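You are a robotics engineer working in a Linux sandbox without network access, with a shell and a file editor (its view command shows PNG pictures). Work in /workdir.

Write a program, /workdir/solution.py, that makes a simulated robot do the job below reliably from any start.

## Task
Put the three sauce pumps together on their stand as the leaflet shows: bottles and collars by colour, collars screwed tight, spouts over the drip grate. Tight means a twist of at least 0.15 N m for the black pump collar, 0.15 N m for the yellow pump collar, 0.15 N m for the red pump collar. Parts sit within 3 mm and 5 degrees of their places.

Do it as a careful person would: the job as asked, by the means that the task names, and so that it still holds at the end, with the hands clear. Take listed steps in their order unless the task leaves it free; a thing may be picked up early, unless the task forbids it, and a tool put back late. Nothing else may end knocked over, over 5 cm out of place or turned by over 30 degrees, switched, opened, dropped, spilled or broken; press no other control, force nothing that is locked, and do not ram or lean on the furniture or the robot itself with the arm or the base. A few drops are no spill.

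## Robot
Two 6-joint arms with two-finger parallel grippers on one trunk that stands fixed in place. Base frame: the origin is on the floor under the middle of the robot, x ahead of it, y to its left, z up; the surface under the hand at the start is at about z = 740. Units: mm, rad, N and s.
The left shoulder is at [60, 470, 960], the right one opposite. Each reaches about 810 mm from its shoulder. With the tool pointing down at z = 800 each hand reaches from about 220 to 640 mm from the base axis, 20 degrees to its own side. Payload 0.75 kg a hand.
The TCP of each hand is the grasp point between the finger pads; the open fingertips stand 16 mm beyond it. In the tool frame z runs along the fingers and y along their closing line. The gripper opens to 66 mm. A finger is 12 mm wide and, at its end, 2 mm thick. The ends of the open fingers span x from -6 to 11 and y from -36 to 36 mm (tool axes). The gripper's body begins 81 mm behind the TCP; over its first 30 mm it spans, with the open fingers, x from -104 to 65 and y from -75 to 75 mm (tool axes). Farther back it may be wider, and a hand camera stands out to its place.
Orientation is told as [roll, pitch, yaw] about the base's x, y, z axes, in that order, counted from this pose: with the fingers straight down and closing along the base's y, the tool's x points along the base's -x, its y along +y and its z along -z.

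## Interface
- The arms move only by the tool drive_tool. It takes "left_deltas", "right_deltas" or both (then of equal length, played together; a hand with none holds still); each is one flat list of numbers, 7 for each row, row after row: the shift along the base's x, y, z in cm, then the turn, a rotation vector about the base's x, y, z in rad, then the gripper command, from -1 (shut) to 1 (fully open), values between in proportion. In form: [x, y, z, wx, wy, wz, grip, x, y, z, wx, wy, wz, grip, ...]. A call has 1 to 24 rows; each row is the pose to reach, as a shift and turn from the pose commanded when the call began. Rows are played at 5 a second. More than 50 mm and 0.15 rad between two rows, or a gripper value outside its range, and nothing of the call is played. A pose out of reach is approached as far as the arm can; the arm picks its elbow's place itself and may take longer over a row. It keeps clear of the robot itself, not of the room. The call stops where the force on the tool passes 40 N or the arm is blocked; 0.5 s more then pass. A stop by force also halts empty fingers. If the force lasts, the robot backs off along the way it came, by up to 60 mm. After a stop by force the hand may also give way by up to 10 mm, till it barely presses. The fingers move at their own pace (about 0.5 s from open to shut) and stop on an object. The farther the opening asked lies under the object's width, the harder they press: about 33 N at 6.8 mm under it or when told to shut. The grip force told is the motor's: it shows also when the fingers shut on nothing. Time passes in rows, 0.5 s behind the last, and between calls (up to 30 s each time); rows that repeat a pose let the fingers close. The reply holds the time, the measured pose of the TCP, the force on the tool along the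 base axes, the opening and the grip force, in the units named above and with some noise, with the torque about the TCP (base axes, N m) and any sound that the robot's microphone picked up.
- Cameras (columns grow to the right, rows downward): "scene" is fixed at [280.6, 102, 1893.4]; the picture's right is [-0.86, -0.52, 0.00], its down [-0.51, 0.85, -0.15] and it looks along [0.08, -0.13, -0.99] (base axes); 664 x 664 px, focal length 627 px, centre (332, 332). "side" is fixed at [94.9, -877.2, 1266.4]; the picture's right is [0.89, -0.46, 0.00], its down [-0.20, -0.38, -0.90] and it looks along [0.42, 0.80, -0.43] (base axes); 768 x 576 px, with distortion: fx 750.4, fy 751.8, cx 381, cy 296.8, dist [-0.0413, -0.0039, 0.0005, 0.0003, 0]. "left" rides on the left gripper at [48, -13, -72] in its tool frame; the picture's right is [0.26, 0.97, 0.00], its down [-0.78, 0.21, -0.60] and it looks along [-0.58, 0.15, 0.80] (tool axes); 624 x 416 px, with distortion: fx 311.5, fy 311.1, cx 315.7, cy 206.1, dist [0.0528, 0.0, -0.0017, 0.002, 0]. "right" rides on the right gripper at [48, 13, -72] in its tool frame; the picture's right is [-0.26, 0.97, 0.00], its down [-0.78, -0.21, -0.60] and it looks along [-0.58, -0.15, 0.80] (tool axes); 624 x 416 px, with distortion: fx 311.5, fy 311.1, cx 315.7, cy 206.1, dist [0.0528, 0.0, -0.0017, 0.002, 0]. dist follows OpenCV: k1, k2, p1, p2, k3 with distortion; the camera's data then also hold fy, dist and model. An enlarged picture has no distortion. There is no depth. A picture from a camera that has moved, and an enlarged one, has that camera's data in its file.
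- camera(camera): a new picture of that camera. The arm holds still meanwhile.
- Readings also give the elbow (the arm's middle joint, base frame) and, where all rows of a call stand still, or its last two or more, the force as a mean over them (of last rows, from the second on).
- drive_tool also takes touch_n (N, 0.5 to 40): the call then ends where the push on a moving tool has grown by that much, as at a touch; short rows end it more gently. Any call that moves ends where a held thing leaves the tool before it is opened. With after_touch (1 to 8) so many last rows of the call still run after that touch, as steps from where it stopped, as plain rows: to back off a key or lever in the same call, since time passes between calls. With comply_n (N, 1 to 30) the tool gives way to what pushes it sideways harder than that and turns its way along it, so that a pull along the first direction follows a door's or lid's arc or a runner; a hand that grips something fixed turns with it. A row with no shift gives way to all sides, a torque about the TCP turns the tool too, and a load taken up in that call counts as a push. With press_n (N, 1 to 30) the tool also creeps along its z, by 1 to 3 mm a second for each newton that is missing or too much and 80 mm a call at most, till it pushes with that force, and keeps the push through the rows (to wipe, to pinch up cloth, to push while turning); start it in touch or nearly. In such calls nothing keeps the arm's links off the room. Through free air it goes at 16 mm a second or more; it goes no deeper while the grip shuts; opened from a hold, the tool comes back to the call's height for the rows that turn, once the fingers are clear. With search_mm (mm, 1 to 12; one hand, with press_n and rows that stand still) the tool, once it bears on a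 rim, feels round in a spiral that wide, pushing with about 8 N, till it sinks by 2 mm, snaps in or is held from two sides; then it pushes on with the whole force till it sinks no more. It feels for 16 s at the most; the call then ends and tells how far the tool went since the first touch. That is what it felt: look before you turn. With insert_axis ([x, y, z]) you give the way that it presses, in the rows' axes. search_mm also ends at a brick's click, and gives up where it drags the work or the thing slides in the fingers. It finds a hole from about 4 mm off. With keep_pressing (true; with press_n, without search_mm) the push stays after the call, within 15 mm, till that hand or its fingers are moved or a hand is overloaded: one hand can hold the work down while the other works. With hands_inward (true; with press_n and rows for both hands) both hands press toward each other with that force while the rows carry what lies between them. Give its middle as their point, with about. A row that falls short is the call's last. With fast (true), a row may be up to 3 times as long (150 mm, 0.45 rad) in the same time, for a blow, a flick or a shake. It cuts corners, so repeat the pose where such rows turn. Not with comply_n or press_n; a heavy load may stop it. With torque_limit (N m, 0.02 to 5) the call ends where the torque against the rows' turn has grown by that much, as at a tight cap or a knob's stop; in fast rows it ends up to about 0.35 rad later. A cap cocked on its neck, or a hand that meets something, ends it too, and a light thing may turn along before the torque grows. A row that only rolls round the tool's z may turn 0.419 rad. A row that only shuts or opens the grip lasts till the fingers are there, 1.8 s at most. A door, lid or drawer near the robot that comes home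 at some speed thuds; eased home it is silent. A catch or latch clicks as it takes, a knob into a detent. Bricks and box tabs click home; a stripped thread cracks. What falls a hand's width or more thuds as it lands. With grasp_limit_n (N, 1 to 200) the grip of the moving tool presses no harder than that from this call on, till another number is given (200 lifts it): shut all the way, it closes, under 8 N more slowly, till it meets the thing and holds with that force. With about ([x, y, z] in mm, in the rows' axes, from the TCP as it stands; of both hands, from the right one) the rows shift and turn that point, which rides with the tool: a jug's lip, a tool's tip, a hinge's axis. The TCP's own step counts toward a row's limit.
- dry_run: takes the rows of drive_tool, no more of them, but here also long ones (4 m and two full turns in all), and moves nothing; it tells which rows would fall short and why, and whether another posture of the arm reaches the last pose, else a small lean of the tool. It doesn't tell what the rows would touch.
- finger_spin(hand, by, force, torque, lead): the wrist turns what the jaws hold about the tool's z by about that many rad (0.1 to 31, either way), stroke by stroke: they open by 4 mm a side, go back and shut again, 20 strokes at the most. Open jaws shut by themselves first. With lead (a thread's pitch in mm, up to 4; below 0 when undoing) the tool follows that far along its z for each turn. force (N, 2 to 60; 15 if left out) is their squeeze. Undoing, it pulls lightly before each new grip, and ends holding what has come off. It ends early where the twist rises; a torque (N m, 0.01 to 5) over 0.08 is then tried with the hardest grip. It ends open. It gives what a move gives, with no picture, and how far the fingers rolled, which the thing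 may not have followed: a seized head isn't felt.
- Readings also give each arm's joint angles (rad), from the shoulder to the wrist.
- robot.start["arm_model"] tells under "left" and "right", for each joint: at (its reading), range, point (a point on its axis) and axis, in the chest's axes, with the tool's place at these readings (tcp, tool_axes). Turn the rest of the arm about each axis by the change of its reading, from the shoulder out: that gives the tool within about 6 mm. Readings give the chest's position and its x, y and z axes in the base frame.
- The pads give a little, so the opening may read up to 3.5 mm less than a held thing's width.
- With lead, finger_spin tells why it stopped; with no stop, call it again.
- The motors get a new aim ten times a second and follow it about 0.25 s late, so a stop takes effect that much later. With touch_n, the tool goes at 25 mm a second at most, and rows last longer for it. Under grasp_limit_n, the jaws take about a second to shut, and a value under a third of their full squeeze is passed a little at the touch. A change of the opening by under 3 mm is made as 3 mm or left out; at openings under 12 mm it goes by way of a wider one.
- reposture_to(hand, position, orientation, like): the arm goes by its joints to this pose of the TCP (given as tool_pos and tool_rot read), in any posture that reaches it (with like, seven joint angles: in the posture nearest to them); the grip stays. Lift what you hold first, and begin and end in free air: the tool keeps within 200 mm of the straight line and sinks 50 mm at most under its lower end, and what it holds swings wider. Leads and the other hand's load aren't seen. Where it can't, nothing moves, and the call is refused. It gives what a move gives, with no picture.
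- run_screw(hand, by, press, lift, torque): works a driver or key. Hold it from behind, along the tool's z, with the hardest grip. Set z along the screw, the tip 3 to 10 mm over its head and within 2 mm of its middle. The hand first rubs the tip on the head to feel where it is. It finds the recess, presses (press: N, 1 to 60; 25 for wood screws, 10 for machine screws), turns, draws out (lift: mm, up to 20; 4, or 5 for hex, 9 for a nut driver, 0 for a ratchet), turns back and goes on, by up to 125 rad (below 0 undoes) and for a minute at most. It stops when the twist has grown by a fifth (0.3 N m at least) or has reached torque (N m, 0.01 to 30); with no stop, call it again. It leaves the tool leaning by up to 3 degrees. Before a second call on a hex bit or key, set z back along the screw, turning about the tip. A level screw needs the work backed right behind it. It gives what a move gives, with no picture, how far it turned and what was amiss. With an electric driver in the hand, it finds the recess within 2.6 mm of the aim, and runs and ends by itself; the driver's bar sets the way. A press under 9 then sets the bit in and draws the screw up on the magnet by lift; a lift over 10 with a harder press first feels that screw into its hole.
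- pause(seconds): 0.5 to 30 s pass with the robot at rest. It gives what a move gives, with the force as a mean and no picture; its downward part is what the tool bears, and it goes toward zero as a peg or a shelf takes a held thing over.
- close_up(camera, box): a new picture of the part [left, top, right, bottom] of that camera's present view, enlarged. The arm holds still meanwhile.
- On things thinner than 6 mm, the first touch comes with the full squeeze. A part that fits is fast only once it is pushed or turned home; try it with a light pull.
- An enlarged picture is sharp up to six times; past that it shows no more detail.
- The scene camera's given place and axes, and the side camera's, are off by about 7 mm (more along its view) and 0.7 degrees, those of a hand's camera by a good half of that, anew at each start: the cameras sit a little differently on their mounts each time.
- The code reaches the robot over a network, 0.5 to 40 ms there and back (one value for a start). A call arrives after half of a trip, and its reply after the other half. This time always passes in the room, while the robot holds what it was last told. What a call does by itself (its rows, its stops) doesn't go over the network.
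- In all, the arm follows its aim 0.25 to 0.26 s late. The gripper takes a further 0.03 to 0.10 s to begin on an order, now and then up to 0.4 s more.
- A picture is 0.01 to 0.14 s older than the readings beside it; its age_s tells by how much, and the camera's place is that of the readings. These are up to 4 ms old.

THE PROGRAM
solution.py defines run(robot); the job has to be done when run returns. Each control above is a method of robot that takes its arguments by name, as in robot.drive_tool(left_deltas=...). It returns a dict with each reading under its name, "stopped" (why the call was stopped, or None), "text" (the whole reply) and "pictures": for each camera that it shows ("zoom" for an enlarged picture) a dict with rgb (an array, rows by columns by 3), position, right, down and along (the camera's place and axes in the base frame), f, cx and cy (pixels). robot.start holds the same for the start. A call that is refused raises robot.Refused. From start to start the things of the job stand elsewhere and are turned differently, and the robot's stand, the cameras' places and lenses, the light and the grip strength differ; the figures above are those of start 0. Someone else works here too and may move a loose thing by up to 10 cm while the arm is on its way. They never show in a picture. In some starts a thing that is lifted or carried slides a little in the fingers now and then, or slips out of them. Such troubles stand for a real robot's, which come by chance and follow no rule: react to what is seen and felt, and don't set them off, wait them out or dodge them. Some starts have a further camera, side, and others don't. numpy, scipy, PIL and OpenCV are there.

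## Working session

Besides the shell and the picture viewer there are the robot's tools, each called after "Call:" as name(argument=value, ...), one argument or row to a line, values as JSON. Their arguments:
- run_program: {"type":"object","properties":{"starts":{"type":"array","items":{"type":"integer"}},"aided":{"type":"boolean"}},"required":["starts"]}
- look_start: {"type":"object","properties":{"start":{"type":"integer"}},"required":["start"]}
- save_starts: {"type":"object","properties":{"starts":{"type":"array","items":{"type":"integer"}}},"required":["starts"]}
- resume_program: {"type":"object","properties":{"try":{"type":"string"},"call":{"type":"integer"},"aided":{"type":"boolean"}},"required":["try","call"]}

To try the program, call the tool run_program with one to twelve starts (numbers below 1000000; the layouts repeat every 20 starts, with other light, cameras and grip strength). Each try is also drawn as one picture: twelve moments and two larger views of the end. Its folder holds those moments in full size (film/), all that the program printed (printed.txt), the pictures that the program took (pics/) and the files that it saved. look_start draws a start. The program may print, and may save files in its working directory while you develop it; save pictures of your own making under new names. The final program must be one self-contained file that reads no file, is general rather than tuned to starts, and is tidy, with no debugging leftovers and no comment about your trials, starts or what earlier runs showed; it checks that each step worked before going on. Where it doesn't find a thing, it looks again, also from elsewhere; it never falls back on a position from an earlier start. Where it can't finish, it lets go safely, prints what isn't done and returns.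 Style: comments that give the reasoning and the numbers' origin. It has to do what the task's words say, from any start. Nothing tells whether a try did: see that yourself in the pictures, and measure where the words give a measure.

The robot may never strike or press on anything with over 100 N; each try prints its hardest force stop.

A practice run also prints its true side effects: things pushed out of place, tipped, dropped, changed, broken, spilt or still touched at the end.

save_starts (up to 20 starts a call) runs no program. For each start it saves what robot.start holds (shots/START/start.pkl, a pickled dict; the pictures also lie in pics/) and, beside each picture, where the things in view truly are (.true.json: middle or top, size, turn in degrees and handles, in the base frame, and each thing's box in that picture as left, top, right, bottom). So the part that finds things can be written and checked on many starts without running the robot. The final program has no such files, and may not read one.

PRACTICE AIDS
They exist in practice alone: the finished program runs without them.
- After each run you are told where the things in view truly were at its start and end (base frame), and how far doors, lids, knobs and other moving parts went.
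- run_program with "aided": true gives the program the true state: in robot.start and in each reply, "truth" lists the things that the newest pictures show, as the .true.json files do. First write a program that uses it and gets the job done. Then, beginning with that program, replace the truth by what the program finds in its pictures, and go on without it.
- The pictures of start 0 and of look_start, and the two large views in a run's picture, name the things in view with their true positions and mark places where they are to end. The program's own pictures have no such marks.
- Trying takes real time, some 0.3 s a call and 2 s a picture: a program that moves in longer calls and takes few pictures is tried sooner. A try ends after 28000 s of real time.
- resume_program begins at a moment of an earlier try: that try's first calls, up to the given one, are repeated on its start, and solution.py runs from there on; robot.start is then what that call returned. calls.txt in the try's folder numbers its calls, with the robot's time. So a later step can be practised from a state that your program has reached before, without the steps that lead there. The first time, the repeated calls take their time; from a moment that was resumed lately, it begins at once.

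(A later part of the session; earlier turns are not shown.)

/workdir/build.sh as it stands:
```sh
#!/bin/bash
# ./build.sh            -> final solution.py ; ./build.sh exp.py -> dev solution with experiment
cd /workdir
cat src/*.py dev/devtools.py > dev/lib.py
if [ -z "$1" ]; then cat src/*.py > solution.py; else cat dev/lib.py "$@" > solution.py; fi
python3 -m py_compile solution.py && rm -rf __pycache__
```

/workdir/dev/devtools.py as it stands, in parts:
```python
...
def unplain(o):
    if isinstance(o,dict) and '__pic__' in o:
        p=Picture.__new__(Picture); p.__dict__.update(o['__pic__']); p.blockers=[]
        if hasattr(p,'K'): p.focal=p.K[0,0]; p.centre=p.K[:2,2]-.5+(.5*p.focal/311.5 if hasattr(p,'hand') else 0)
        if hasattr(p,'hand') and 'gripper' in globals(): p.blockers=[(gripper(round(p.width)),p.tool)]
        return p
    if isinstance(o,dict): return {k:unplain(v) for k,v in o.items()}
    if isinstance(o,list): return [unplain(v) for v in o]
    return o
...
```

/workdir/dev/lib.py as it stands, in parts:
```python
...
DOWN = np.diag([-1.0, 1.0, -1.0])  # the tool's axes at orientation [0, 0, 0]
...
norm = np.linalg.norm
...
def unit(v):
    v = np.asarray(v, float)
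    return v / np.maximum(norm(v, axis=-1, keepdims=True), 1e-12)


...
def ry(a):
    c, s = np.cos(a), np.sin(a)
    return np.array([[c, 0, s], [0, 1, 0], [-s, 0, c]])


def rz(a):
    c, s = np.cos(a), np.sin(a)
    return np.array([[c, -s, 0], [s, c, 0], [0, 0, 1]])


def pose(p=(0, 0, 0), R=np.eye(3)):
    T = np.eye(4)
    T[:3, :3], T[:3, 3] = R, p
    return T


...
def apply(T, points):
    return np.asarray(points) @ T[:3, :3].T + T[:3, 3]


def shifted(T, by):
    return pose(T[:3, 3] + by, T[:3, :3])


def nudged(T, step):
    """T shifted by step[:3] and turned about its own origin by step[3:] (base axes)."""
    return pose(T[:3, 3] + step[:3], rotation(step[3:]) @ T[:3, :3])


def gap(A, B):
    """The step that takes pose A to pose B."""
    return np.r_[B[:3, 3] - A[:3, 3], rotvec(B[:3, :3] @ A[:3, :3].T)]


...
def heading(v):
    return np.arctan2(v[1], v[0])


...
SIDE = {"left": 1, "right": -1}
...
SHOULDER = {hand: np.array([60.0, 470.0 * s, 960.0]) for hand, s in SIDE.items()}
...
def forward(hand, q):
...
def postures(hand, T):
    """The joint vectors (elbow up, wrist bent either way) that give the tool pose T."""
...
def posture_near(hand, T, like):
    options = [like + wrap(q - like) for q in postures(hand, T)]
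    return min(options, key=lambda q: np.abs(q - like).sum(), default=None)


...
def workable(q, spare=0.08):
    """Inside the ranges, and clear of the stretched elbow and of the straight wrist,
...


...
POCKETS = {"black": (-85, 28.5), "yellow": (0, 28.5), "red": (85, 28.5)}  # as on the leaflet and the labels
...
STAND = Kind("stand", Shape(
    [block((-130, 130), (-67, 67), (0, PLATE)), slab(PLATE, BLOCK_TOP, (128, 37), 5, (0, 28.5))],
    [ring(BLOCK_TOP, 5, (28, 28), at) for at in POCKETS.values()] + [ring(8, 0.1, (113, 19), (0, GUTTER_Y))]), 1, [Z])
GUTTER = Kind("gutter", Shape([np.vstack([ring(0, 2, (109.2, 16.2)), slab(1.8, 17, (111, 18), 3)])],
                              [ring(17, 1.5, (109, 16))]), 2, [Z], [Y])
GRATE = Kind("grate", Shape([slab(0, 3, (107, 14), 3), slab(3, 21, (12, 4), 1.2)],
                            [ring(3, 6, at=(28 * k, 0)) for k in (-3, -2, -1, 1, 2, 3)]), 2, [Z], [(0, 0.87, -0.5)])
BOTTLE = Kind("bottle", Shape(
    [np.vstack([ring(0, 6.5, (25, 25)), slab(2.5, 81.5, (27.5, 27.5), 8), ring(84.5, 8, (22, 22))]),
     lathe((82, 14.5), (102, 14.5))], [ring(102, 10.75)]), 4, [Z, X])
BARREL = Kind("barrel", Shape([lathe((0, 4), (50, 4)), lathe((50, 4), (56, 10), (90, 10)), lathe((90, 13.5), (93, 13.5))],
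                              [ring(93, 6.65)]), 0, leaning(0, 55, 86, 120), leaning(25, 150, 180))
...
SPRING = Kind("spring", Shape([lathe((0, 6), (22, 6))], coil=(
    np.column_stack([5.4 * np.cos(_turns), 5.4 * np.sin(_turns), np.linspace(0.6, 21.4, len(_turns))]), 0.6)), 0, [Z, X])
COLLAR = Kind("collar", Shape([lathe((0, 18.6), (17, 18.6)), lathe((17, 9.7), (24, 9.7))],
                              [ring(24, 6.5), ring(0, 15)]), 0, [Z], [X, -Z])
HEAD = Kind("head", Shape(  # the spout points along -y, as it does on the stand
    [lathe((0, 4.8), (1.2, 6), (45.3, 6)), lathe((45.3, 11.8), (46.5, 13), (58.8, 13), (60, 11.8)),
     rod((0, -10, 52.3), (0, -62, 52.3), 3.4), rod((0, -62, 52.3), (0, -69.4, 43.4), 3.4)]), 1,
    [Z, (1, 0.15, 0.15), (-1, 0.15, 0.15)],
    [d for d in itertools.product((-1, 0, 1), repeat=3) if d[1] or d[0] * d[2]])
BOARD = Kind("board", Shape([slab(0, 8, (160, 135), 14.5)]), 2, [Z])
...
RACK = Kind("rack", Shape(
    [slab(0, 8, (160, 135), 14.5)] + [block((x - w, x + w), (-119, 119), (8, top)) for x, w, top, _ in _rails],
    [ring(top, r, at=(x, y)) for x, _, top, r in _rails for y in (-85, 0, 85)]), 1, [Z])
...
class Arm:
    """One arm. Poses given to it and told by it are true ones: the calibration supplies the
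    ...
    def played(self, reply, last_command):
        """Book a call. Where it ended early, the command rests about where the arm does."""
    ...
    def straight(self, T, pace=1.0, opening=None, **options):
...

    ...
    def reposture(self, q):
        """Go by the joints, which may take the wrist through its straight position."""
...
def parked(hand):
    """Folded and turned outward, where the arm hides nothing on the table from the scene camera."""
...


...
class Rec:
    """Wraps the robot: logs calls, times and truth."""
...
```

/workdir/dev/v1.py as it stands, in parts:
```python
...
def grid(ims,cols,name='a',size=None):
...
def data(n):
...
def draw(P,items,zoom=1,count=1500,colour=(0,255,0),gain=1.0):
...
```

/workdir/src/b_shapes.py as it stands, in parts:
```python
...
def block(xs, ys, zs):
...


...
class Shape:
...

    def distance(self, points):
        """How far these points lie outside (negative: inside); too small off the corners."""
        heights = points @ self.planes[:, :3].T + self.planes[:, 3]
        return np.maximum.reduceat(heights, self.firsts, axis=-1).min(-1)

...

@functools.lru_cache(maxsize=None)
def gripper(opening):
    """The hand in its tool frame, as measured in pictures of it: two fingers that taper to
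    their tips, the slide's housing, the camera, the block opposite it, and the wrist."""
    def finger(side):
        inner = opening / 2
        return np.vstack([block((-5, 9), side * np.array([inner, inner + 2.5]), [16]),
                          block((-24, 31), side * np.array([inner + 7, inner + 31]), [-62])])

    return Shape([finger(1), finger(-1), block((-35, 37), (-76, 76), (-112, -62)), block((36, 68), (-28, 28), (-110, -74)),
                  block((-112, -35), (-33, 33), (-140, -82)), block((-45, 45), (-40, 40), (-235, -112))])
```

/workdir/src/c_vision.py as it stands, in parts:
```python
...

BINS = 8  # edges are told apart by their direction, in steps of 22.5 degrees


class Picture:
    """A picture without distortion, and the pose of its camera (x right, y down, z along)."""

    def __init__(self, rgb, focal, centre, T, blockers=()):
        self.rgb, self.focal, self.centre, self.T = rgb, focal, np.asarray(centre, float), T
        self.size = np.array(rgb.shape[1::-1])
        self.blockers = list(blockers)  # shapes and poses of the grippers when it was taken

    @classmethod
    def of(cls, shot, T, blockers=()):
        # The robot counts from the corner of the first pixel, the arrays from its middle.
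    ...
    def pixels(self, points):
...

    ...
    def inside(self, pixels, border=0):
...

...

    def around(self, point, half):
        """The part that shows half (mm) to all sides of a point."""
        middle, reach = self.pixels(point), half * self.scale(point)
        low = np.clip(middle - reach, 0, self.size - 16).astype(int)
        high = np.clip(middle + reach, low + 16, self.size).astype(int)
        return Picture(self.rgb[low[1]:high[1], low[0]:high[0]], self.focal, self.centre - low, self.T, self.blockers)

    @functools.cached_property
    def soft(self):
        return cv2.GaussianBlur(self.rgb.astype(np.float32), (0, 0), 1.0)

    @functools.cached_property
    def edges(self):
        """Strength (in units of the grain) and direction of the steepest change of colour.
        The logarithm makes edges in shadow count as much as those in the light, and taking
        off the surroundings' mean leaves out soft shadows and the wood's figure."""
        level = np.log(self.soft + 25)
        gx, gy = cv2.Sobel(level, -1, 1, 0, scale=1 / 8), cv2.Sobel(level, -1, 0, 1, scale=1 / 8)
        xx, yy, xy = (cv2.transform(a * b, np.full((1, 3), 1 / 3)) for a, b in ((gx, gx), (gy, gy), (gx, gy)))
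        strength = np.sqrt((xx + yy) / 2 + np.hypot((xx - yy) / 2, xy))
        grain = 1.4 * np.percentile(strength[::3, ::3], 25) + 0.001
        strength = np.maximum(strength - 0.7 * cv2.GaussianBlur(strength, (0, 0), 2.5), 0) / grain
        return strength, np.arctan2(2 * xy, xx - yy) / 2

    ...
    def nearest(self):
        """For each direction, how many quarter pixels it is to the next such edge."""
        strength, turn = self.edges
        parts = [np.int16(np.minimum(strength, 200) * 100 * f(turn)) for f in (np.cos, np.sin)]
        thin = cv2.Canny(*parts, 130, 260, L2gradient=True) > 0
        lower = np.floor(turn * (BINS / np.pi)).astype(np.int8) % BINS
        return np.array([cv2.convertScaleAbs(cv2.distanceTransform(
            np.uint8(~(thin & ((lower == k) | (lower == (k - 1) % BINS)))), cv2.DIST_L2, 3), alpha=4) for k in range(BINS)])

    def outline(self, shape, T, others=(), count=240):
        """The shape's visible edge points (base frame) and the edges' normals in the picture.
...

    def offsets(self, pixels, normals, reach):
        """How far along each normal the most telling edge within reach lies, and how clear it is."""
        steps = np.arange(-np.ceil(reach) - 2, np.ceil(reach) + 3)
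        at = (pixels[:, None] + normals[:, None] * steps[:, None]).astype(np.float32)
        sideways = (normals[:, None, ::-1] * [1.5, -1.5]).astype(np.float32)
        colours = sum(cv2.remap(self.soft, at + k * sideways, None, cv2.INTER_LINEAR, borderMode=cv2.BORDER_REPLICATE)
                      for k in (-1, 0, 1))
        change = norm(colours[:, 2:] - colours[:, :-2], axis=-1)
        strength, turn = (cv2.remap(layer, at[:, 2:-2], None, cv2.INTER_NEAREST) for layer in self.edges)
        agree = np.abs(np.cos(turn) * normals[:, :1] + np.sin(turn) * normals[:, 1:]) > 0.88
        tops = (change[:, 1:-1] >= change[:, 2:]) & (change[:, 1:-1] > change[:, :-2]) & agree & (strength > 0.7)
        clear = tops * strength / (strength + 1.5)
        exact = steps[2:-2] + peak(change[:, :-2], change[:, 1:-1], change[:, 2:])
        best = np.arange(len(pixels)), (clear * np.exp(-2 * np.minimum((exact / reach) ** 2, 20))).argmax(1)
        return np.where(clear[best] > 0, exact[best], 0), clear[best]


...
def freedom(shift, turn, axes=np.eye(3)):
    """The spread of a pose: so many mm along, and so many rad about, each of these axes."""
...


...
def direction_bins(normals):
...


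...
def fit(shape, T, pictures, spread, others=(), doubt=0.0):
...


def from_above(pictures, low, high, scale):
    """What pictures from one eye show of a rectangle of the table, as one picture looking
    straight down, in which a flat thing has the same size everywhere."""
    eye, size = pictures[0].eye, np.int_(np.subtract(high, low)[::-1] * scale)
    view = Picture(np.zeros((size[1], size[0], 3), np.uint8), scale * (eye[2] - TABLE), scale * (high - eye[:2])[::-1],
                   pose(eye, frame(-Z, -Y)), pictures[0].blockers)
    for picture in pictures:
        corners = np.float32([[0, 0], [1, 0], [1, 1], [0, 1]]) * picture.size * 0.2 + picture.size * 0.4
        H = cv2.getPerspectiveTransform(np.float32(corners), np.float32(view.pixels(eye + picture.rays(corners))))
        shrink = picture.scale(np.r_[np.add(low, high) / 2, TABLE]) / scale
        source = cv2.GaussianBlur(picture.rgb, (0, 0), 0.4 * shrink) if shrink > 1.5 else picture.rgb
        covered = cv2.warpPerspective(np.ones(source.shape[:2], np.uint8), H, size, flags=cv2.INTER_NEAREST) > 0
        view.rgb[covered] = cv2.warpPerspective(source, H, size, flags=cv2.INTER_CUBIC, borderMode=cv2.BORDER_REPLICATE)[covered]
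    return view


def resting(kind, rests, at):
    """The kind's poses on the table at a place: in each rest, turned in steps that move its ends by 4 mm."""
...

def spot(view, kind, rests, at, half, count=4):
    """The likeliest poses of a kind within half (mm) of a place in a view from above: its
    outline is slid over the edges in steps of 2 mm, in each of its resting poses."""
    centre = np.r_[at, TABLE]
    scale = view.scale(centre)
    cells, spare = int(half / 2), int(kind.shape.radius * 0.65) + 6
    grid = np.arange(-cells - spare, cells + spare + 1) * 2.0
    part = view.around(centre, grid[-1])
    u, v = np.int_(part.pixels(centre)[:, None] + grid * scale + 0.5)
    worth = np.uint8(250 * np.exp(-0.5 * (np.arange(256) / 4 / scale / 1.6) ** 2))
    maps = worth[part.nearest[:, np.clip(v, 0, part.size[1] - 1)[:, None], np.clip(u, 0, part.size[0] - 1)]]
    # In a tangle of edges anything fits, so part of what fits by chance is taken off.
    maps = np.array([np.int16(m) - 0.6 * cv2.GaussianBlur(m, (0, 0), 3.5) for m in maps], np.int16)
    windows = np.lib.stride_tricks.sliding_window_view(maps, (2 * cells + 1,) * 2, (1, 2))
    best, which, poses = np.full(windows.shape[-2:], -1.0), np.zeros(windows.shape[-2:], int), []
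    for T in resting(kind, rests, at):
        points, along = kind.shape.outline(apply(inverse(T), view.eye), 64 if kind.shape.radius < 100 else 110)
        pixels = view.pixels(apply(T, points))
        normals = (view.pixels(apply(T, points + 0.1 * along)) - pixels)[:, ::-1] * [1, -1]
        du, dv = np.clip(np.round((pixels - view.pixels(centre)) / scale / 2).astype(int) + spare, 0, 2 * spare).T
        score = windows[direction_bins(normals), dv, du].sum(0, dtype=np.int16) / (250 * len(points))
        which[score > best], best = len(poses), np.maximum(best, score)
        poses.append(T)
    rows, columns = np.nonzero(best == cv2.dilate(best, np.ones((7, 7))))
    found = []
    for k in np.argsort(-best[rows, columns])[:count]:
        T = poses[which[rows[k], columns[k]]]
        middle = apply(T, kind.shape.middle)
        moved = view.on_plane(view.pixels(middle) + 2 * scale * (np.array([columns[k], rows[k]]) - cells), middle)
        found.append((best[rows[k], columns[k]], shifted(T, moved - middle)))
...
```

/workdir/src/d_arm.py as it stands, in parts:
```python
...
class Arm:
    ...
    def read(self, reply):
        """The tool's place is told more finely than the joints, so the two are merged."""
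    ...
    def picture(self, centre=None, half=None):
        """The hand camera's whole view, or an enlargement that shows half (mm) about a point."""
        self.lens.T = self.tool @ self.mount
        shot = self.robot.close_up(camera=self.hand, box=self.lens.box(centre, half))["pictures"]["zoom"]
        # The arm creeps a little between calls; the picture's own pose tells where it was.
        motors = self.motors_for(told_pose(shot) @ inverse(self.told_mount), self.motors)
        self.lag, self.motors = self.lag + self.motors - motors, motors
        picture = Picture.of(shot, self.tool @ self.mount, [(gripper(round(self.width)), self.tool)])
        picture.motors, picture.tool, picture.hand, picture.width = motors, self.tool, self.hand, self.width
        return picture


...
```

View /workdir/pics/a.png

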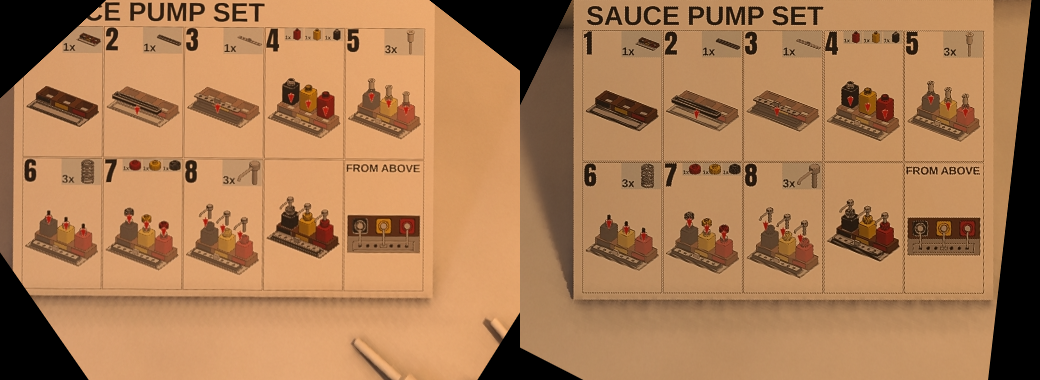

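```bash
cd /workdir && python3 - <<'E'
s=open('src/b_shapes.py').read()
s=s.replace('''    def distance(self, points):''','''    @functools.cached_property
    def core(self):
        """A few points well inside."""
        chance = np.random.default_rng(0)
        points = chance.uniform(self.corners.min(0), self.corners.max(0), (4000, 3))
        depth = self.distance(points)
        return points[depth < 0.3 * depth.min()][:24]

    def distance(self, points):''')
s=s[:s.index('@functools.lru_cache')]+'''@functools.lru_cache(maxsize=None)
def gripper(opening, whole=True):
    """The hand in its tool frame, as measured in pictures of it: two fingers that taper to their
    tips and, if whole, the slide's housing, the camera, the block opposite it, and the wrist."""
    def finger(side):
        inner = opening / 2
        return np.vstack([block((-5, 9), side * np.array([inner, inner + 2.5]), [16]),
                          block((-24, 31), side * np.array([inner + 7, inner + 31]), [-62])])

    body = [block((-35, 37), (-76, 76), (-112, -62)), block((36, 68), (-28, 28), (-110, -74)),
            block((-112, -35), (-33, 33), (-140, -82)), block((-45, 45), (-40, 40), (-235, -112))]
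    return Shape([finger(1), finger(-1)] + body * whole)
'''
open('src/b_shapes.py','w').write(s)

s=open('src/c_vision.py').read()
s=s.replace('''        self.blockers = list(blockers)  # shapes and poses of the grippers when it was taken
''','''        self.blockers = list(blockers)  # shapes and poses of the grippers when it was taken
        self.known = []                 # shapes and poses whose edges are accounted for
        self.white = None               # the table's colour as this camera shows it
''')
s=s.replace('''        return Picture(self.rgb[low[1]:high[1], low[0]:high[0]], self.focal, self.centre - low, self.T, self.blockers)
''','''        part = Picture(self.rgb[low[1]:high[1], low[0]:high[0]], self.focal, self.centre - low, self.T, self.blockers)
        part.known, part.white = self.known, self.white
        return part

    def tinted(self, tint, pixels):
        """Whether these pixels have that tint, judged by their ratios to the table's colour."""
        at = np.clip(pixels + 0.5, 0, self.size - 1).astype(int)
        r, g, b = np.moveaxis((self.soft[at[..., 1], at[..., 0]] + 4) / self.white, -1, 0)
        return TINTS[tint](r, g / r, b / g)
''')
s=s.replace('''        lower = np.floor(turn * (BINS / np.pi)).astype(np.int8) % BINS
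''','''        for shape, T in self.known:
            middle = apply(T, shape.middle)
            if self.inside(self.pixels(middle), -shape.radius * self.scale(middle)):
                points, normals = self.outline(shape, T, count=int(25 * shape.radius))
                wide = 1.3 * self.scale(middle)
                u, v = np.clip(self.pixels(points)[:, None, None] + 0.5 + normals[:, None, None] * np.arange(-wide, wide, 0.7)[:, None]
                               + normals[:, None, None, ::-1] * [1, -1] * np.linspace(-wide, wide, 5)[:, None, None],
                               0, self.size - 1).astype(int).T
                along = np.abs(np.cos(turn[v, u]) * normals[:, 0] + np.sin(turn[v, u]) * normals[:, 1]) > 0.9
                thin[v[along], u[along]] = False
        lower = np.floor(turn * (BINS / np.pi)).astype(np.int8) % BINS
''')
s=s.replace('''BINS = 8  # edges are told apart by their direction, in steps of 22.5 degrees
''','''BINS = 8  # edges are told apart by their direction, in steps of 22.5 degrees

# By brightness, green over red and blue over green, each 1 for the table. The bounds lie
# between the values that the things show in light and in shade.
TINTS = {"yellow": lambda r, gr, bg: (bg < 0.38) & (gr > 0.62),
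         "red": lambda r, gr, bg: gr < 0.47,
         "black": lambda r, gr, bg: (r < 0.42) & (gr > 0.83) & (bg > 0.75),
         "wood": lambda r, gr, bg: (gr > 0.6) & (gr < 0.87) & (bg > 0.45) & (bg < 0.83),
         "grey": lambda r, gr, bg: (r > 0.3) & (gr > 0.87) & (bg > 0.82),
         "any": lambda r, gr, bg: r > 0}
''')
s=s.replace('''    def offsets(self, pixels, normals, reach):''','''    def agreement(self, shape, T, others=()):
        """The share of the visible outline that lies on edges, beyond what would by chance."""
        points, normals = self.outline(shape, T, others, 300)
        if len(points) < 25:
            return 0.0
        scale = self.scale(apply(T, shape.middle))
        aside = np.array([0, -3.5, -2, 2, 3.5])[:, None, None] * max(scale, 2)
        at = np.clip(self.pixels(points) + aside * normals + 0.5, 0, self.size - 1).astype(int)
        near = self.nearest[direction_bins(normals), at[..., 1], at[..., 0]] / 4
        on = np.exp(-0.5 * (near / np.hypot(1.1, 0.3 * scale)) ** 2).mean(1)
        return on[0] - 0.6 * on[1:].mean()

    def offsets(self, pixels, normals, reach):''')
s=s.replace('''    return view


def resting''','''    colours = view.rgb[::5, ::5].reshape(-1, 3)
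    view.white = np.median(colours[colours[:, 2] >= np.percentile(colours[colours[:, 0] > 0, 2], 65)], 0) + 4.0
    return view


def resting''')
s=s.replace("def spot(view, kind, rests, at, half, count=4):","def spot(view, kind, tint, rests, at, half, count=4):")
s=s.replace('''    windows = np.lib.stride_tricks.sliding_window_view(maps, (2 * cells + 1,) * 2, (1, 2))
''','''    wrong = ~part.tinted(tint, np.stack(np.meshgrid(u, v), -1))
    windows = np.lib.stride_tricks.sliding_window_view(np.concatenate([maps, np.int16([wrong])]), (2 * cells + 1,) * 2, (1, 2))

    def cells_of(pixels):
        return np.clip(np.round((pixels - view.pixels(centre)) / scale / 2).astype(int) + spare, 0, 2 * spare).T[::-1]

''')
s=s.replace('''        du, dv = np.clip(np.round((pixels - view.pixels(centre)) / scale / 2).astype(int) + spare, 0, 2 * spare).T
        score = windows[direction_bins(normals), dv, du].sum(0, dtype=np.int16) / (250 * len(points))
''','''        score = windows[(direction_bins(normals), *cells_of(pixels))].sum(0, dtype=np.int16) / (250 * len(points))
        if tint != "any":
            score -= 0.5 * windows[(BINS, *cells_of(view.pixels(apply(T, kind.shape.core))))].mean(0)
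''')
open('src/c_vision.py','w').write(s)
s=open('src/d_arm.py').read()
s=s.replace("[(gripper(round(self.width)), self.tool)]","[(gripper(round(self.width), False), self.tool)]")
open('src/d_arm.py','w').write(s)
s=open('dev/devtools.py').read()
s=s.replace("p.blockers=[]\n","p.blockers=[]; p.known=[]; p.white=None\n").replace("gripper(round(p.width))","gripper(round(p.width),False)")
open('dev/devtools.py','w').write(s)
E
./build.sh dev/e5.py; cat > dev/an20.py <<'E'
from v1 import *
import sys
WANT=[(STAND,'any',1,((340,600),(-140,200))),(RACK,'wood',1,((400,600),(-420,-120))),(BOARD,'wood',1,((400,600),(170,470))),
 (GUTTER,'black',1,((270,560),(130,520))),(GRATE,'grey',1,((270,560),(130,520))),
 *[(BOTTLE,c,1,((460,820),(40,580))) for c in POCKETS],*[(COLLAR,c,1,((280,640),(40,580))) for c in POCKETS],
 (BARREL,'grey',3,((440,800),(-520,20))),(HEAD,'any',3,((250,620),(-520,40))),(SPRING,'any',3,((240,620),(-520,40)))]
def tiles(xs,ys,size):
    nx,ny=[int(np.ceil((b-a)/size)) for a,b in (xs,ys)]
    for i in range(nx):
        for j in range(ny): yield np.array([xs[0]+(i+.5)*(xs[1]-xs[0])/nx,ys[0]+(j+.5)*(ys[1]-ys[0])/ny]),max((xs[1]-xs[0])/nx,(ys[1]-ys[0])/ny)/2
if __name__=='__main__':
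  for n in map(int,sys.argv[1:]):
    d=data(n); t00=time.time(); fine=from_above([d['mosaic']],np.array([200,-620.]),np.array([900,680.]),2.0); coarse=from_above([d['mosaic']],np.array([200,-620.]),np.array([900,680.]),1.0)
    items=[]; s=f'{n}:'
    for kind,tint,num,(xs,ys) in WANT:
        big=kind.shape.radius>100; view=coarse if big or kind is BOTTLE else fine
        fine.known=coarse.known=list(items)
        c=sorted([f for at,half in tiles(xs,ys,340 if big else 190) for f in spot(view,kind,tint,kind.rests,at,half)],key=lambda f:-f[0])
        c=[f for k,f in enumerate(c) if all(norm(apply(f[1],kind.shape.middle)-apply(g[1],kind.shape.middle))>8 for g in c[:k])][:2+2*num]
        out=[]
        for sc,T in c:
            T,sh=fit(kind.shape,T,[fine],freedom([2.5,2.5,.5],[.002,.002,.03]) if kind.shape.radius>140 else freedom([2.5,2.5,3],[.05,.05,.03] if big else [.2,.2,.1]),items)
            m=apply(T,kind.shape.middle); P=fine.around(m,kind.shape.radius+8)
            q=P.agreement(kind.shape,T,items); w=1-P.tinted(tint,P.pixels(apply(T,kind.shape.core))).mean()
            e=min([norm((np.array(t['centre'])-m)[:2]) for t in d['truth'] if kind.name in t['name']] or [99])
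            out.append((q-.5*w,T,f"{sc*100:.0f}/{(q-.5*w)*100:.0f}{'*' if e<14 else ''}"))
        out.sort(key=lambda o:-o[0]); items+=[(kind.shape,o[1]) for o in out[:num]]
        s+=f" {kind.name[:3]} "+' '.join(o[2] for o in out[:num])+' | '+(out[num][2] if len(out)>num else '')+';'
    print(s,f'{time.time()-t00:.1f}s')
    grid([draw(fine,items,.7,1200)],1,f'd{n}')
E
(python3 dev/an20.py 0 1 2 3 4 5 & python3 dev/an20.py 6 7 8 9 14 16; wait) | sort -n
```

```text
0: sta 51/66* | 39/46; rac 56/61 | 40/48; boa 41/53 | 19/35; gut 49/50* | 45/48; gra 66/78* | 39/43; bot 50/53* | 15/15; bot 36/56* | 20/24; bot 49/57* | 33/28; col 59/66* | 25/16; col 61/66 | -9/26; col 62/66 | 33/0; bar 61/74* 60/71* 53/69* | 49/66; hea 54/61* 58/51* 53/48* | 37/45; spr 67/65* 58/61* 64/38 | 44/28; 13.8s
1: sta 53/74* | 46/53; rac 52/61 | 40/40; boa 24/32 | 24/25; gut 48/53* | 37/39; gra 60/63* | 44/50; bot 40/47* | 21/11; bot 48/62* | 29/20; bot 36/58* | 35/48*; col 60/59* | 31/10; col 61/66 | 19/17; col 66/65 | 14/6; bar 56/73* 58/73* 50/69* | 44/67*; hea 53/56* 56/54* 53/37* | 40/31; spr 72/68* 66/61* 68/59* | 52/37; 13.5s
2: sta 36/61* | 49/60*; rac 51/55 | 38/47; boa 33/36 | 18/27; gut 49/64* | 32/36; gra 59/77* | 38/34; bot 35/55 | 43/46*; bot 44/66 | 37/65; bot 40/55* | 26/26; col 48/54* | 18/9; col 25/67 | 52/65; col 57/70 | 24/60; bar 57/77* 53/75* 53/56* | 48/51*; hea 48/59* 51/44* 39/42 | 51/42*; spr 68/62* 65/51* 61/30* | 43/15; 11.4s
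3: sta 52/69* | 43/48*; rac 50/57 | 40/41; boa 33/46 | 16/29; gut 52/50* | 45/41; gra 57/76* | 32/44; bot 33/44* | 16/18; bot 49/54* | 27/19; bot 49/60* | 19/26*; col 59/56* | 26/12; col 60/66 | 20/0; col 65/66 | 36/0; bar 51/67* 54/64* 50/57* | 54/47*; hea 60/68* 54/52 45/34 | 35/32*; spr 62/64 56/62 65/41 | 57/39*; 12.4s
4: sta 56/60* | 40/40; rac 54/55 | 40/43; boa 36/51 | 21/20; gut 48/60* | 37/44; gra 57/83* | 34/47*; bot 39/57* | 16/16; bot 45/51* | 20/20; bot 44/56* | 19/34*; col 63/64* | 17/19; col 58/67 | 17/19; col 67/69 | 17/20; bar 58/73* 52/70* 50/61* | 48/51; hea 51/59* 34/47* 34/44* | 36/44*; spr 64/56* 41/54 66/53* | 66/53*; 13.5s
5: sta 45/63* | 33/46; rac 55/71 | 42/54; boa 28/47 | 24/40; gut 49/55* | 38/36; gra 62/79* | 37/53; bot 17/33 | 13/28; bot 24/55* | 33/55*; bot 27/61 | 44/59*; col 57/61* | 22/16; col 58/69 | 22/6; col 64/68 | 45/0; bar 62/73* 59/68* 58/59* | 46/46*; hea 38/48 55/48* 47/47* | 40/47*; spr 73/63* 68/63* 72/50* | 56/37; 13.7s
6: sta 35/58* | 56/57*; rac 44/56 | 28/35; boa 36/54 | 20/29; gut 52/50* | 46/45; gra 65/81* | 43/80*; bot 45/53 | 17/24; bot 45/60 | 16/23; bot 44/57 | 18/17; col 57/60* | 24/12; col 63/66 | 20/28; col 65/66 | 2/-4; bar 58/71* 61/64* 45/62* | 51/62*; hea 54/59* 54/56* 46/51* | 39/41; spr 55/61 63/51* 60/37* | 37/5; 13.7s
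7: sta 55/72* | 42/47; rac 54/53 | 35/37; boa 31/46 | 24/35; gut 48/51* | 45/39; gra 58/82* | 30/43; bot 32/50* | 21/29*; bot 56/61* | 27/28*; bot 52/61* | 32/39; col 57/61* | 23/16; col 58/67 | 28/38; col 55/68 | 29/14; bar 57/75* 55/67* 55/63 | 52/55*; hea 58/62* 56/62* 53/54* | 39/40; spr 68/58* 67/50* 66/47* | 59/40; 13.5s
8: sta 53/52* | 38/38; rac 49/51 | 38/42; boa 34/43 | 35/39; gut 51/50* | 44/38; gra 63/76* | 35/43; bot 27/39* | 17/29*; bot 33/44* | 27/29; bot 29/60* | 34/46*; col 49/55* | 32/14; col 58/64 | 14/12; col 62/60 | -15/-23*; bar 59/72* 61/69* 54/66* | 43/54*; hea 52/58* 56/52* 41/39 | 46/39*; spr 58/59* 61/49* 69/47* | 55/46*; 13.4s
9: sta 49/55* | 36/40*; rac 55/58 | 43/43; boa 33/46 | 27/39; gut 55/55* | 24/27; gra 68/82* | 38/48; bot 39/54* | 13/30*; bot 38/52* | 13/19; bot 42/49* | 30/26*; col 58/55* | 26/20; col 57/62 | 16/12; col 64/60 | 14/-1; bar 57/75* 56/73* 56/73* | 59/61*; hea 53/56* 50/54* 48/41* | 49/37; spr 75/65* 69/54* 54/25* | 42/21; 13.3s
14: sta 57/69* | 42/48*; rac 57/61 | 38/37; boa 32/51 | 19/36; gut 44/60* | 43/58*; gra 72/76* | 41/39; bot 26/46 | 24/30; bot 19/62* | 41/61*; bot 40/53* | 23/19; col 50/51* | 24/12; col 63/63 | 24/0; col 61/70 | -12/-10; bar 56/73* 58/72* 56/70* | 49/58*; hea 56/58* 55/50* 56/48* | 43/36; spr 73/63* 72/53* 61/43 | 60/42*; 13.3s
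16: sta 46/70* | 38/53; rac 50/58 | 34/36; boa 29/46 | 22/30; gut 48/53* | 41/44; gra 62/81* | 49/45; bot 30/51* | 26/32; bot 46/59* | 22/27; bot 45/53* | 36/35*; col 59/60* | 27/16; col 59/69 | 9/20; col 57/68 | -16/-24*; bar 55/76 48/74* 57/72* | 63/67*; hea 52/54* 52/47* 53/45* | 39/39; spr 60/61* 66/60* 59/45* | 69/36; 13.2s
```

```bash
cd /workdir && python3 - <<'E'
import cv2,numpy as np
a=[cv2.imread(f'pics/d{n}.png')[100:900,150:1650] for n in (5,3)]
cv2.imwrite('pics/a.png',np.vstack(a))
E
```

```text
(no output)
```

View /workdir/pics/a.png

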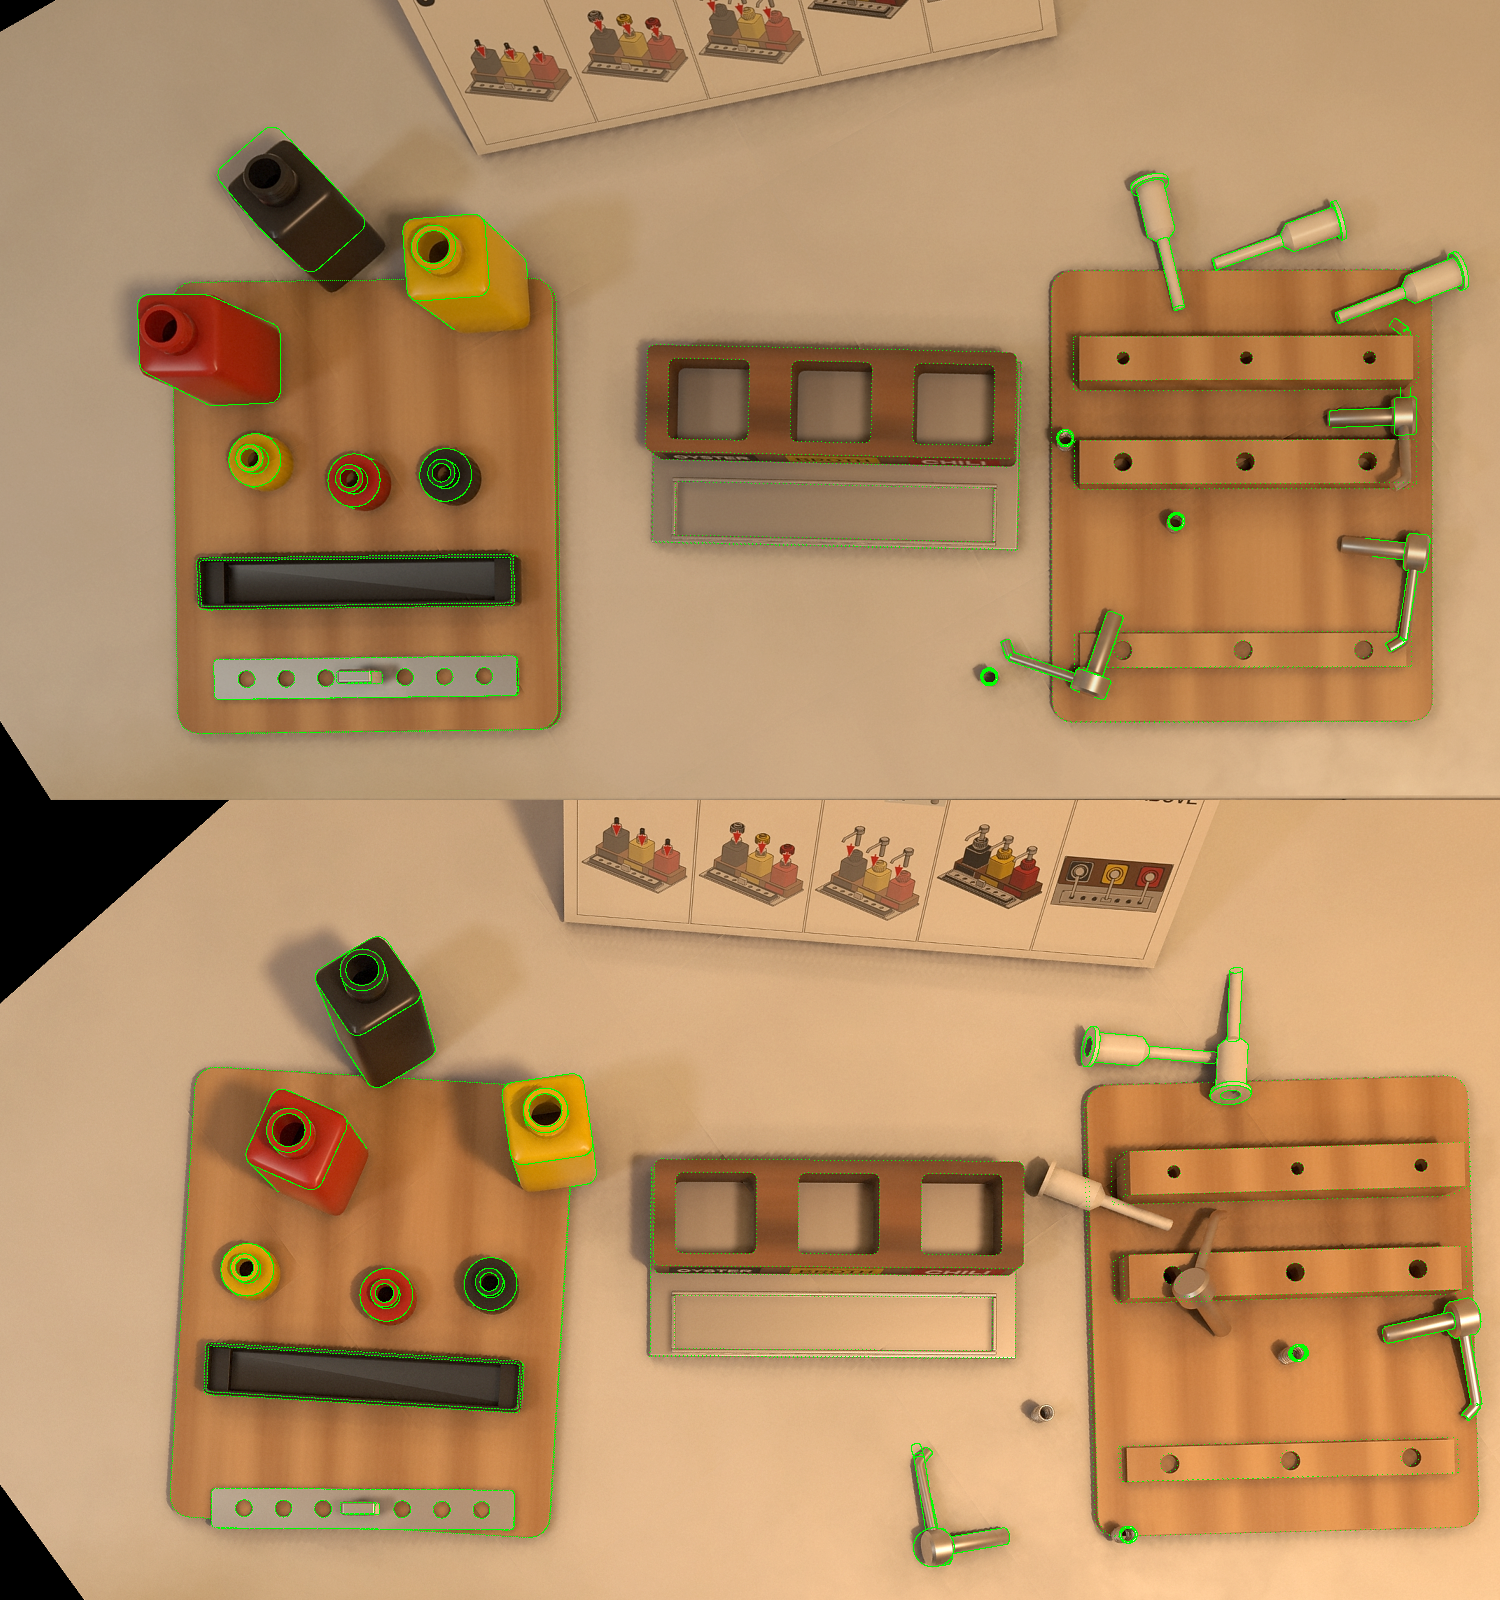

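```bash
cd /workdir
cat > dev/e7.py <<'E'
def run(robot):
    robot=Rec(robot); log=open('log.txt','w')
    arms={h:Arm(robot,h) for h in SIDE}
    for h,a in arms.items(): a.reposture(parked(h))
    def nudge(a,step,n=1):
        rows=[]
        for i in range(1,n+1): rows+=[*(step[:3]/10*i/n),*(step[3:]*i/n),0.]
        cmd=posture_near(a.hand,nudged(forward(a.hand,a.motors+a.lag),step),a.motors)
        a.played(robot.drive_tool(**{a.hand+'_deltas':[float(v) for v in rows]}),cmd)
    for h in SIDE:
      a=arms[h]; s=SIDE[h]
      for p,tilt,az,yaw in (((410,s*20,940),0,0,0.3),((400,-s*60,940),.55,0.2,0),((420,0,940),.9,-.7,np.pi),((420,0,950),1.4,.4,0),((480,s*350,930),0.2,1,0)):
        p=np.array(p,float); r=heading(p-SHOULDER[h]); T=pose(p,rz(r+s*az)@ry(-tilt)@rz(yaw)@DOWN)
        qs=[q for q in postures(h,T) if workable(q)]
        if not qs: print('no',p,file=log); continue
        q=min(qs,key=lambda q:abs(q[3]))
        side=np.cross(Z,unit((p-SHOULDER[h])*[1,1,0]))
        for rep in range(2):
            a.reposture(posture_near(h,shifted(T,Z*45+side*20),q)) if rep==0 else a.straight(shifted(T,Z*30+side*14))
            a.straight(shifted(T,Z*12+side*7))
            out=[]
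            Rl=np.column_stack([np.cross(side,Z),side,Z])
            for f in (.6,.7,.9,1,1):
                m=gap(a.tool,T); out.append(-m[:3]@Rl); nudge(a,m*np.r_[[f]*3,[.5*f]*3])
            m=gap(a.tool,T); out.append(-m[:3]@Rl)
            pl=[]
            for k in range(3):
                nudge(a,np.r_[0,0,-3.,0,0,0]); pl.append(-gap(a.tool,T)[:3]@Rl)
            f=lambda L:' '.join('(%.1f %.1f %.1f)'%tuple(v) for v in L)
            print(h[0],tilt,f(out),'rot%.0f'%(1000*norm(m[3:])),'|',f(pl),file=log,flush=True)
      a.reposture(parked(h))
E
./build.sh dev/e7.py
```

```text
(no output)
```

Call:
run_program(
  starts=[1],
)

```text
start 1: the program crashed; ended at 6 s after 2 calls; force stops 0; side effects: none; picture: runs/014_start1/film.png
truly, at the start (base frame, mm): sauce stand middle [460.0, 23.0, 757.0], turned -9.0 degrees; black sauce bottle middle [591.0, 286.0, 799.0], turned 15.0 degrees; pump barrel middle [618.0, -262.0, 757.0], turned -164.0 degrees; pump spring middle [399.0, -286.0, 759.0], turned 9.0 degrees; pump head middle [337.0, -145.0, 749.0], turned -119.0 degrees; yellow sauce bottle middle [594.0, 181.0, 799.0], turned -147.0 degrees; pump barrel middle [610.0, -159.0, 749.0], turned 73.0 degrees; pump spring middle [456.0, -187.0, 759.0], turned 24.0 degrees; pump head middle [308.0, -239.0, 751.0], turned 42.0 degrees; red sauce bottle middle [638.0, 396.0, 799.0], turned 50.0 degrees; pump barrel middle [542.0, -380.0, 788.0], turned 101.0 degrees; pump spring middle [411.0, -203.0, 759.0], turned -137.0 degrees; pump head middle [429.0, -375.0, 755.0], turned -60.0 degrees; drip gutter middle [426.0, 297.0, 756.0], turned -91.0 degrees; drip grate middle [314.0, 306.0, 756.0], turned 90.0 degrees; black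 pump collar middle [494.0, 211.0, 760.0], turned -91.0 degrees
truly, at the end (base frame, mm): sauce stand middle [460.0, 23.0, 757.0], turned -9.0 degrees; black sauce bottle middle [591.0, 286.0, 799.0], turned 15.0 degrees; pump barrel middle [618.0, -262.0, 757.0], turned -164.0 degrees; pump spring middle [399.0, -286.0, 759.0], turned 9.0 degrees; pump head middle [337.0, -145.0, 749.0], turned -119.0 degrees; yellow sauce bottle middle [594.0, 181.0, 799.0], turned -147.0 degrees; pump barrel middle [610.0, -159.0, 749.0], turned 73.0 degrees; pump spring middle [456.0, -187.0, 759.0], turned 24.0 degrees; pump head middle [308.0, -239.0, 751.0], turned 42.0 degrees; red sauce bottle middle [638.0, 396.0, 799.0], turned 50.0 degrees; pump barrel middle [542.0, -380.0, 788.0], turned 101.0 degrees; pump spring middle [411.0, -203.0, 759.0], turned -137.0 degrees; pump head middle [429.0, -375.0, 755.0], turned -60.0 degrees; drip gutter middle [426.0, 297.0, 756.0], turned -91.0 degrees; drip grate middle [314.0, 306.0, 756.0], turned 90.0 degrees; black pump collar middle [494.0, 211.0, 760.0], turned -91.0 degrees
Traceback (most recent call last):
  File "solution.py", line 1093, in run
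    a.reposture(posture_near(h,shifted(T,Z*45+side*20),q)) if rep==0 else a.straight(shifted(T,Z*30+side*14))
    ~~~~~~~~~~~^^^^^^^^^^^^^^^^^^^^^^^^^^^^^^^^^^^^^^^^^^^
  File "solution.py", line 835, in reposture
    motors = q - self.offsets
             ~~^~~~~~~~~~~~~~
TypeError: unsupported operand type(s) for -: 'NoneType' and 'float'
```

```bash
cd /workdir && sed -i 's/((410,s\*20,940),0,0,0.3)/((390,s*20,900),0,0,0.3)/; s/((400,-s\*60,940),.55,0.2,0)/((400,-s*60,900),.6,0.2,0)/; s/((480,s\*350,930),0.2,1,0)/((480,s*350,920),0.2,1,0)/' dev/e7.py && ./build.sh dev/e7.py
```

```text
(no output)
```

Call:
run_program(
  starts=[1],
  aided=true,
)

```text
start 1: the program ran to its end; ended at 195 s after 204 calls; force stops 0; side effects: none; picture: runs/015_start1/film.png
truly, at the start (base frame, mm): sauce stand middle [460.0, 23.0, 757.0], turned -9.0 degrees; black sauce bottle middle [591.0, 286.0, 799.0], turned 15.0 degrees; pump barrel middle [618.0, -262.0, 757.0], turned -164.0 degrees; pump spring middle [399.0, -286.0, 759.0], turned 9.0 degrees; pump head middle [337.0, -145.0, 749.0], turned -119.0 degrees; yellow sauce bottle middle [594.0, 181.0, 799.0], turned -147.0 degrees; pump barrel middle [610.0, -159.0, 749.0], turned 73.0 degrees; pump spring middle [456.0, -187.0, 759.0], turned 24.0 degrees; pump head middle [308.0, -239.0, 751.0], turned 42.0 degrees; red sauce bottle middle [638.0, 396.0, 799.0], turned 50.0 degrees; pump barrel middle [542.0, -380.0, 788.0], turned 101.0 degrees; pump spring middle [411.0, -203.0, 759.0], turned -137.0 degrees; pump head middle [429.0, -375.0, 755.0], turned -60.0 degrees; drip gutter middle [426.0, 297.0, 756.0], turned -91.0 degrees; drip grate middle [314.0, 306.0, 756.0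], turned 90.0 degrees; black pump collar middle [494.0, 211.0, 760.0], turned -91.0 degrees
truly, at the end (base frame, mm): sauce stand middle [460.0, 23.0, 757.0], turned -9.0 degrees; black sauce bottle middle [591.0, 286.0, 799.0], turned 15.0 degrees; pump barrel middle [618.0, -262.0, 757.0], turned -164.0 degrees; pump spring middle [399.0, -286.0, 759.0], turned 9.0 degrees; pump head middle [337.0, -145.0, 749.0], turned -119.0 degrees; yellow sauce bottle middle [594.0, 181.0, 799.0], turned -147.0 degrees; pump barrel middle [610.0, -159.0, 749.0], turned 73.0 degrees; pump spring middle [456.0, -187.0, 759.0], turned 24.0 degrees; pump head middle [308.0, -239.0, 751.0], turned 42.0 degrees; red sauce bottle middle [638.0, 396.0, 799.0], turned 50.0 degrees; pump barrel middle [542.0, -380.0, 788.0], turned 101.0 degrees; pump spring middle [411.0, -203.0, 759.0], turned -137.0 degrees; pump head middle [429.0, -375.0, 755.0], turned -60.0 degrees; drip gutter middle [426.0, 297.0, 756.0], turned -91.0 degrees; drip grate middle [314.0, 306.0, 756.0], turned 90.0 degrees; black pump collar middle [494.0, 211.0, 760.0], turned -91.0 degrees
```

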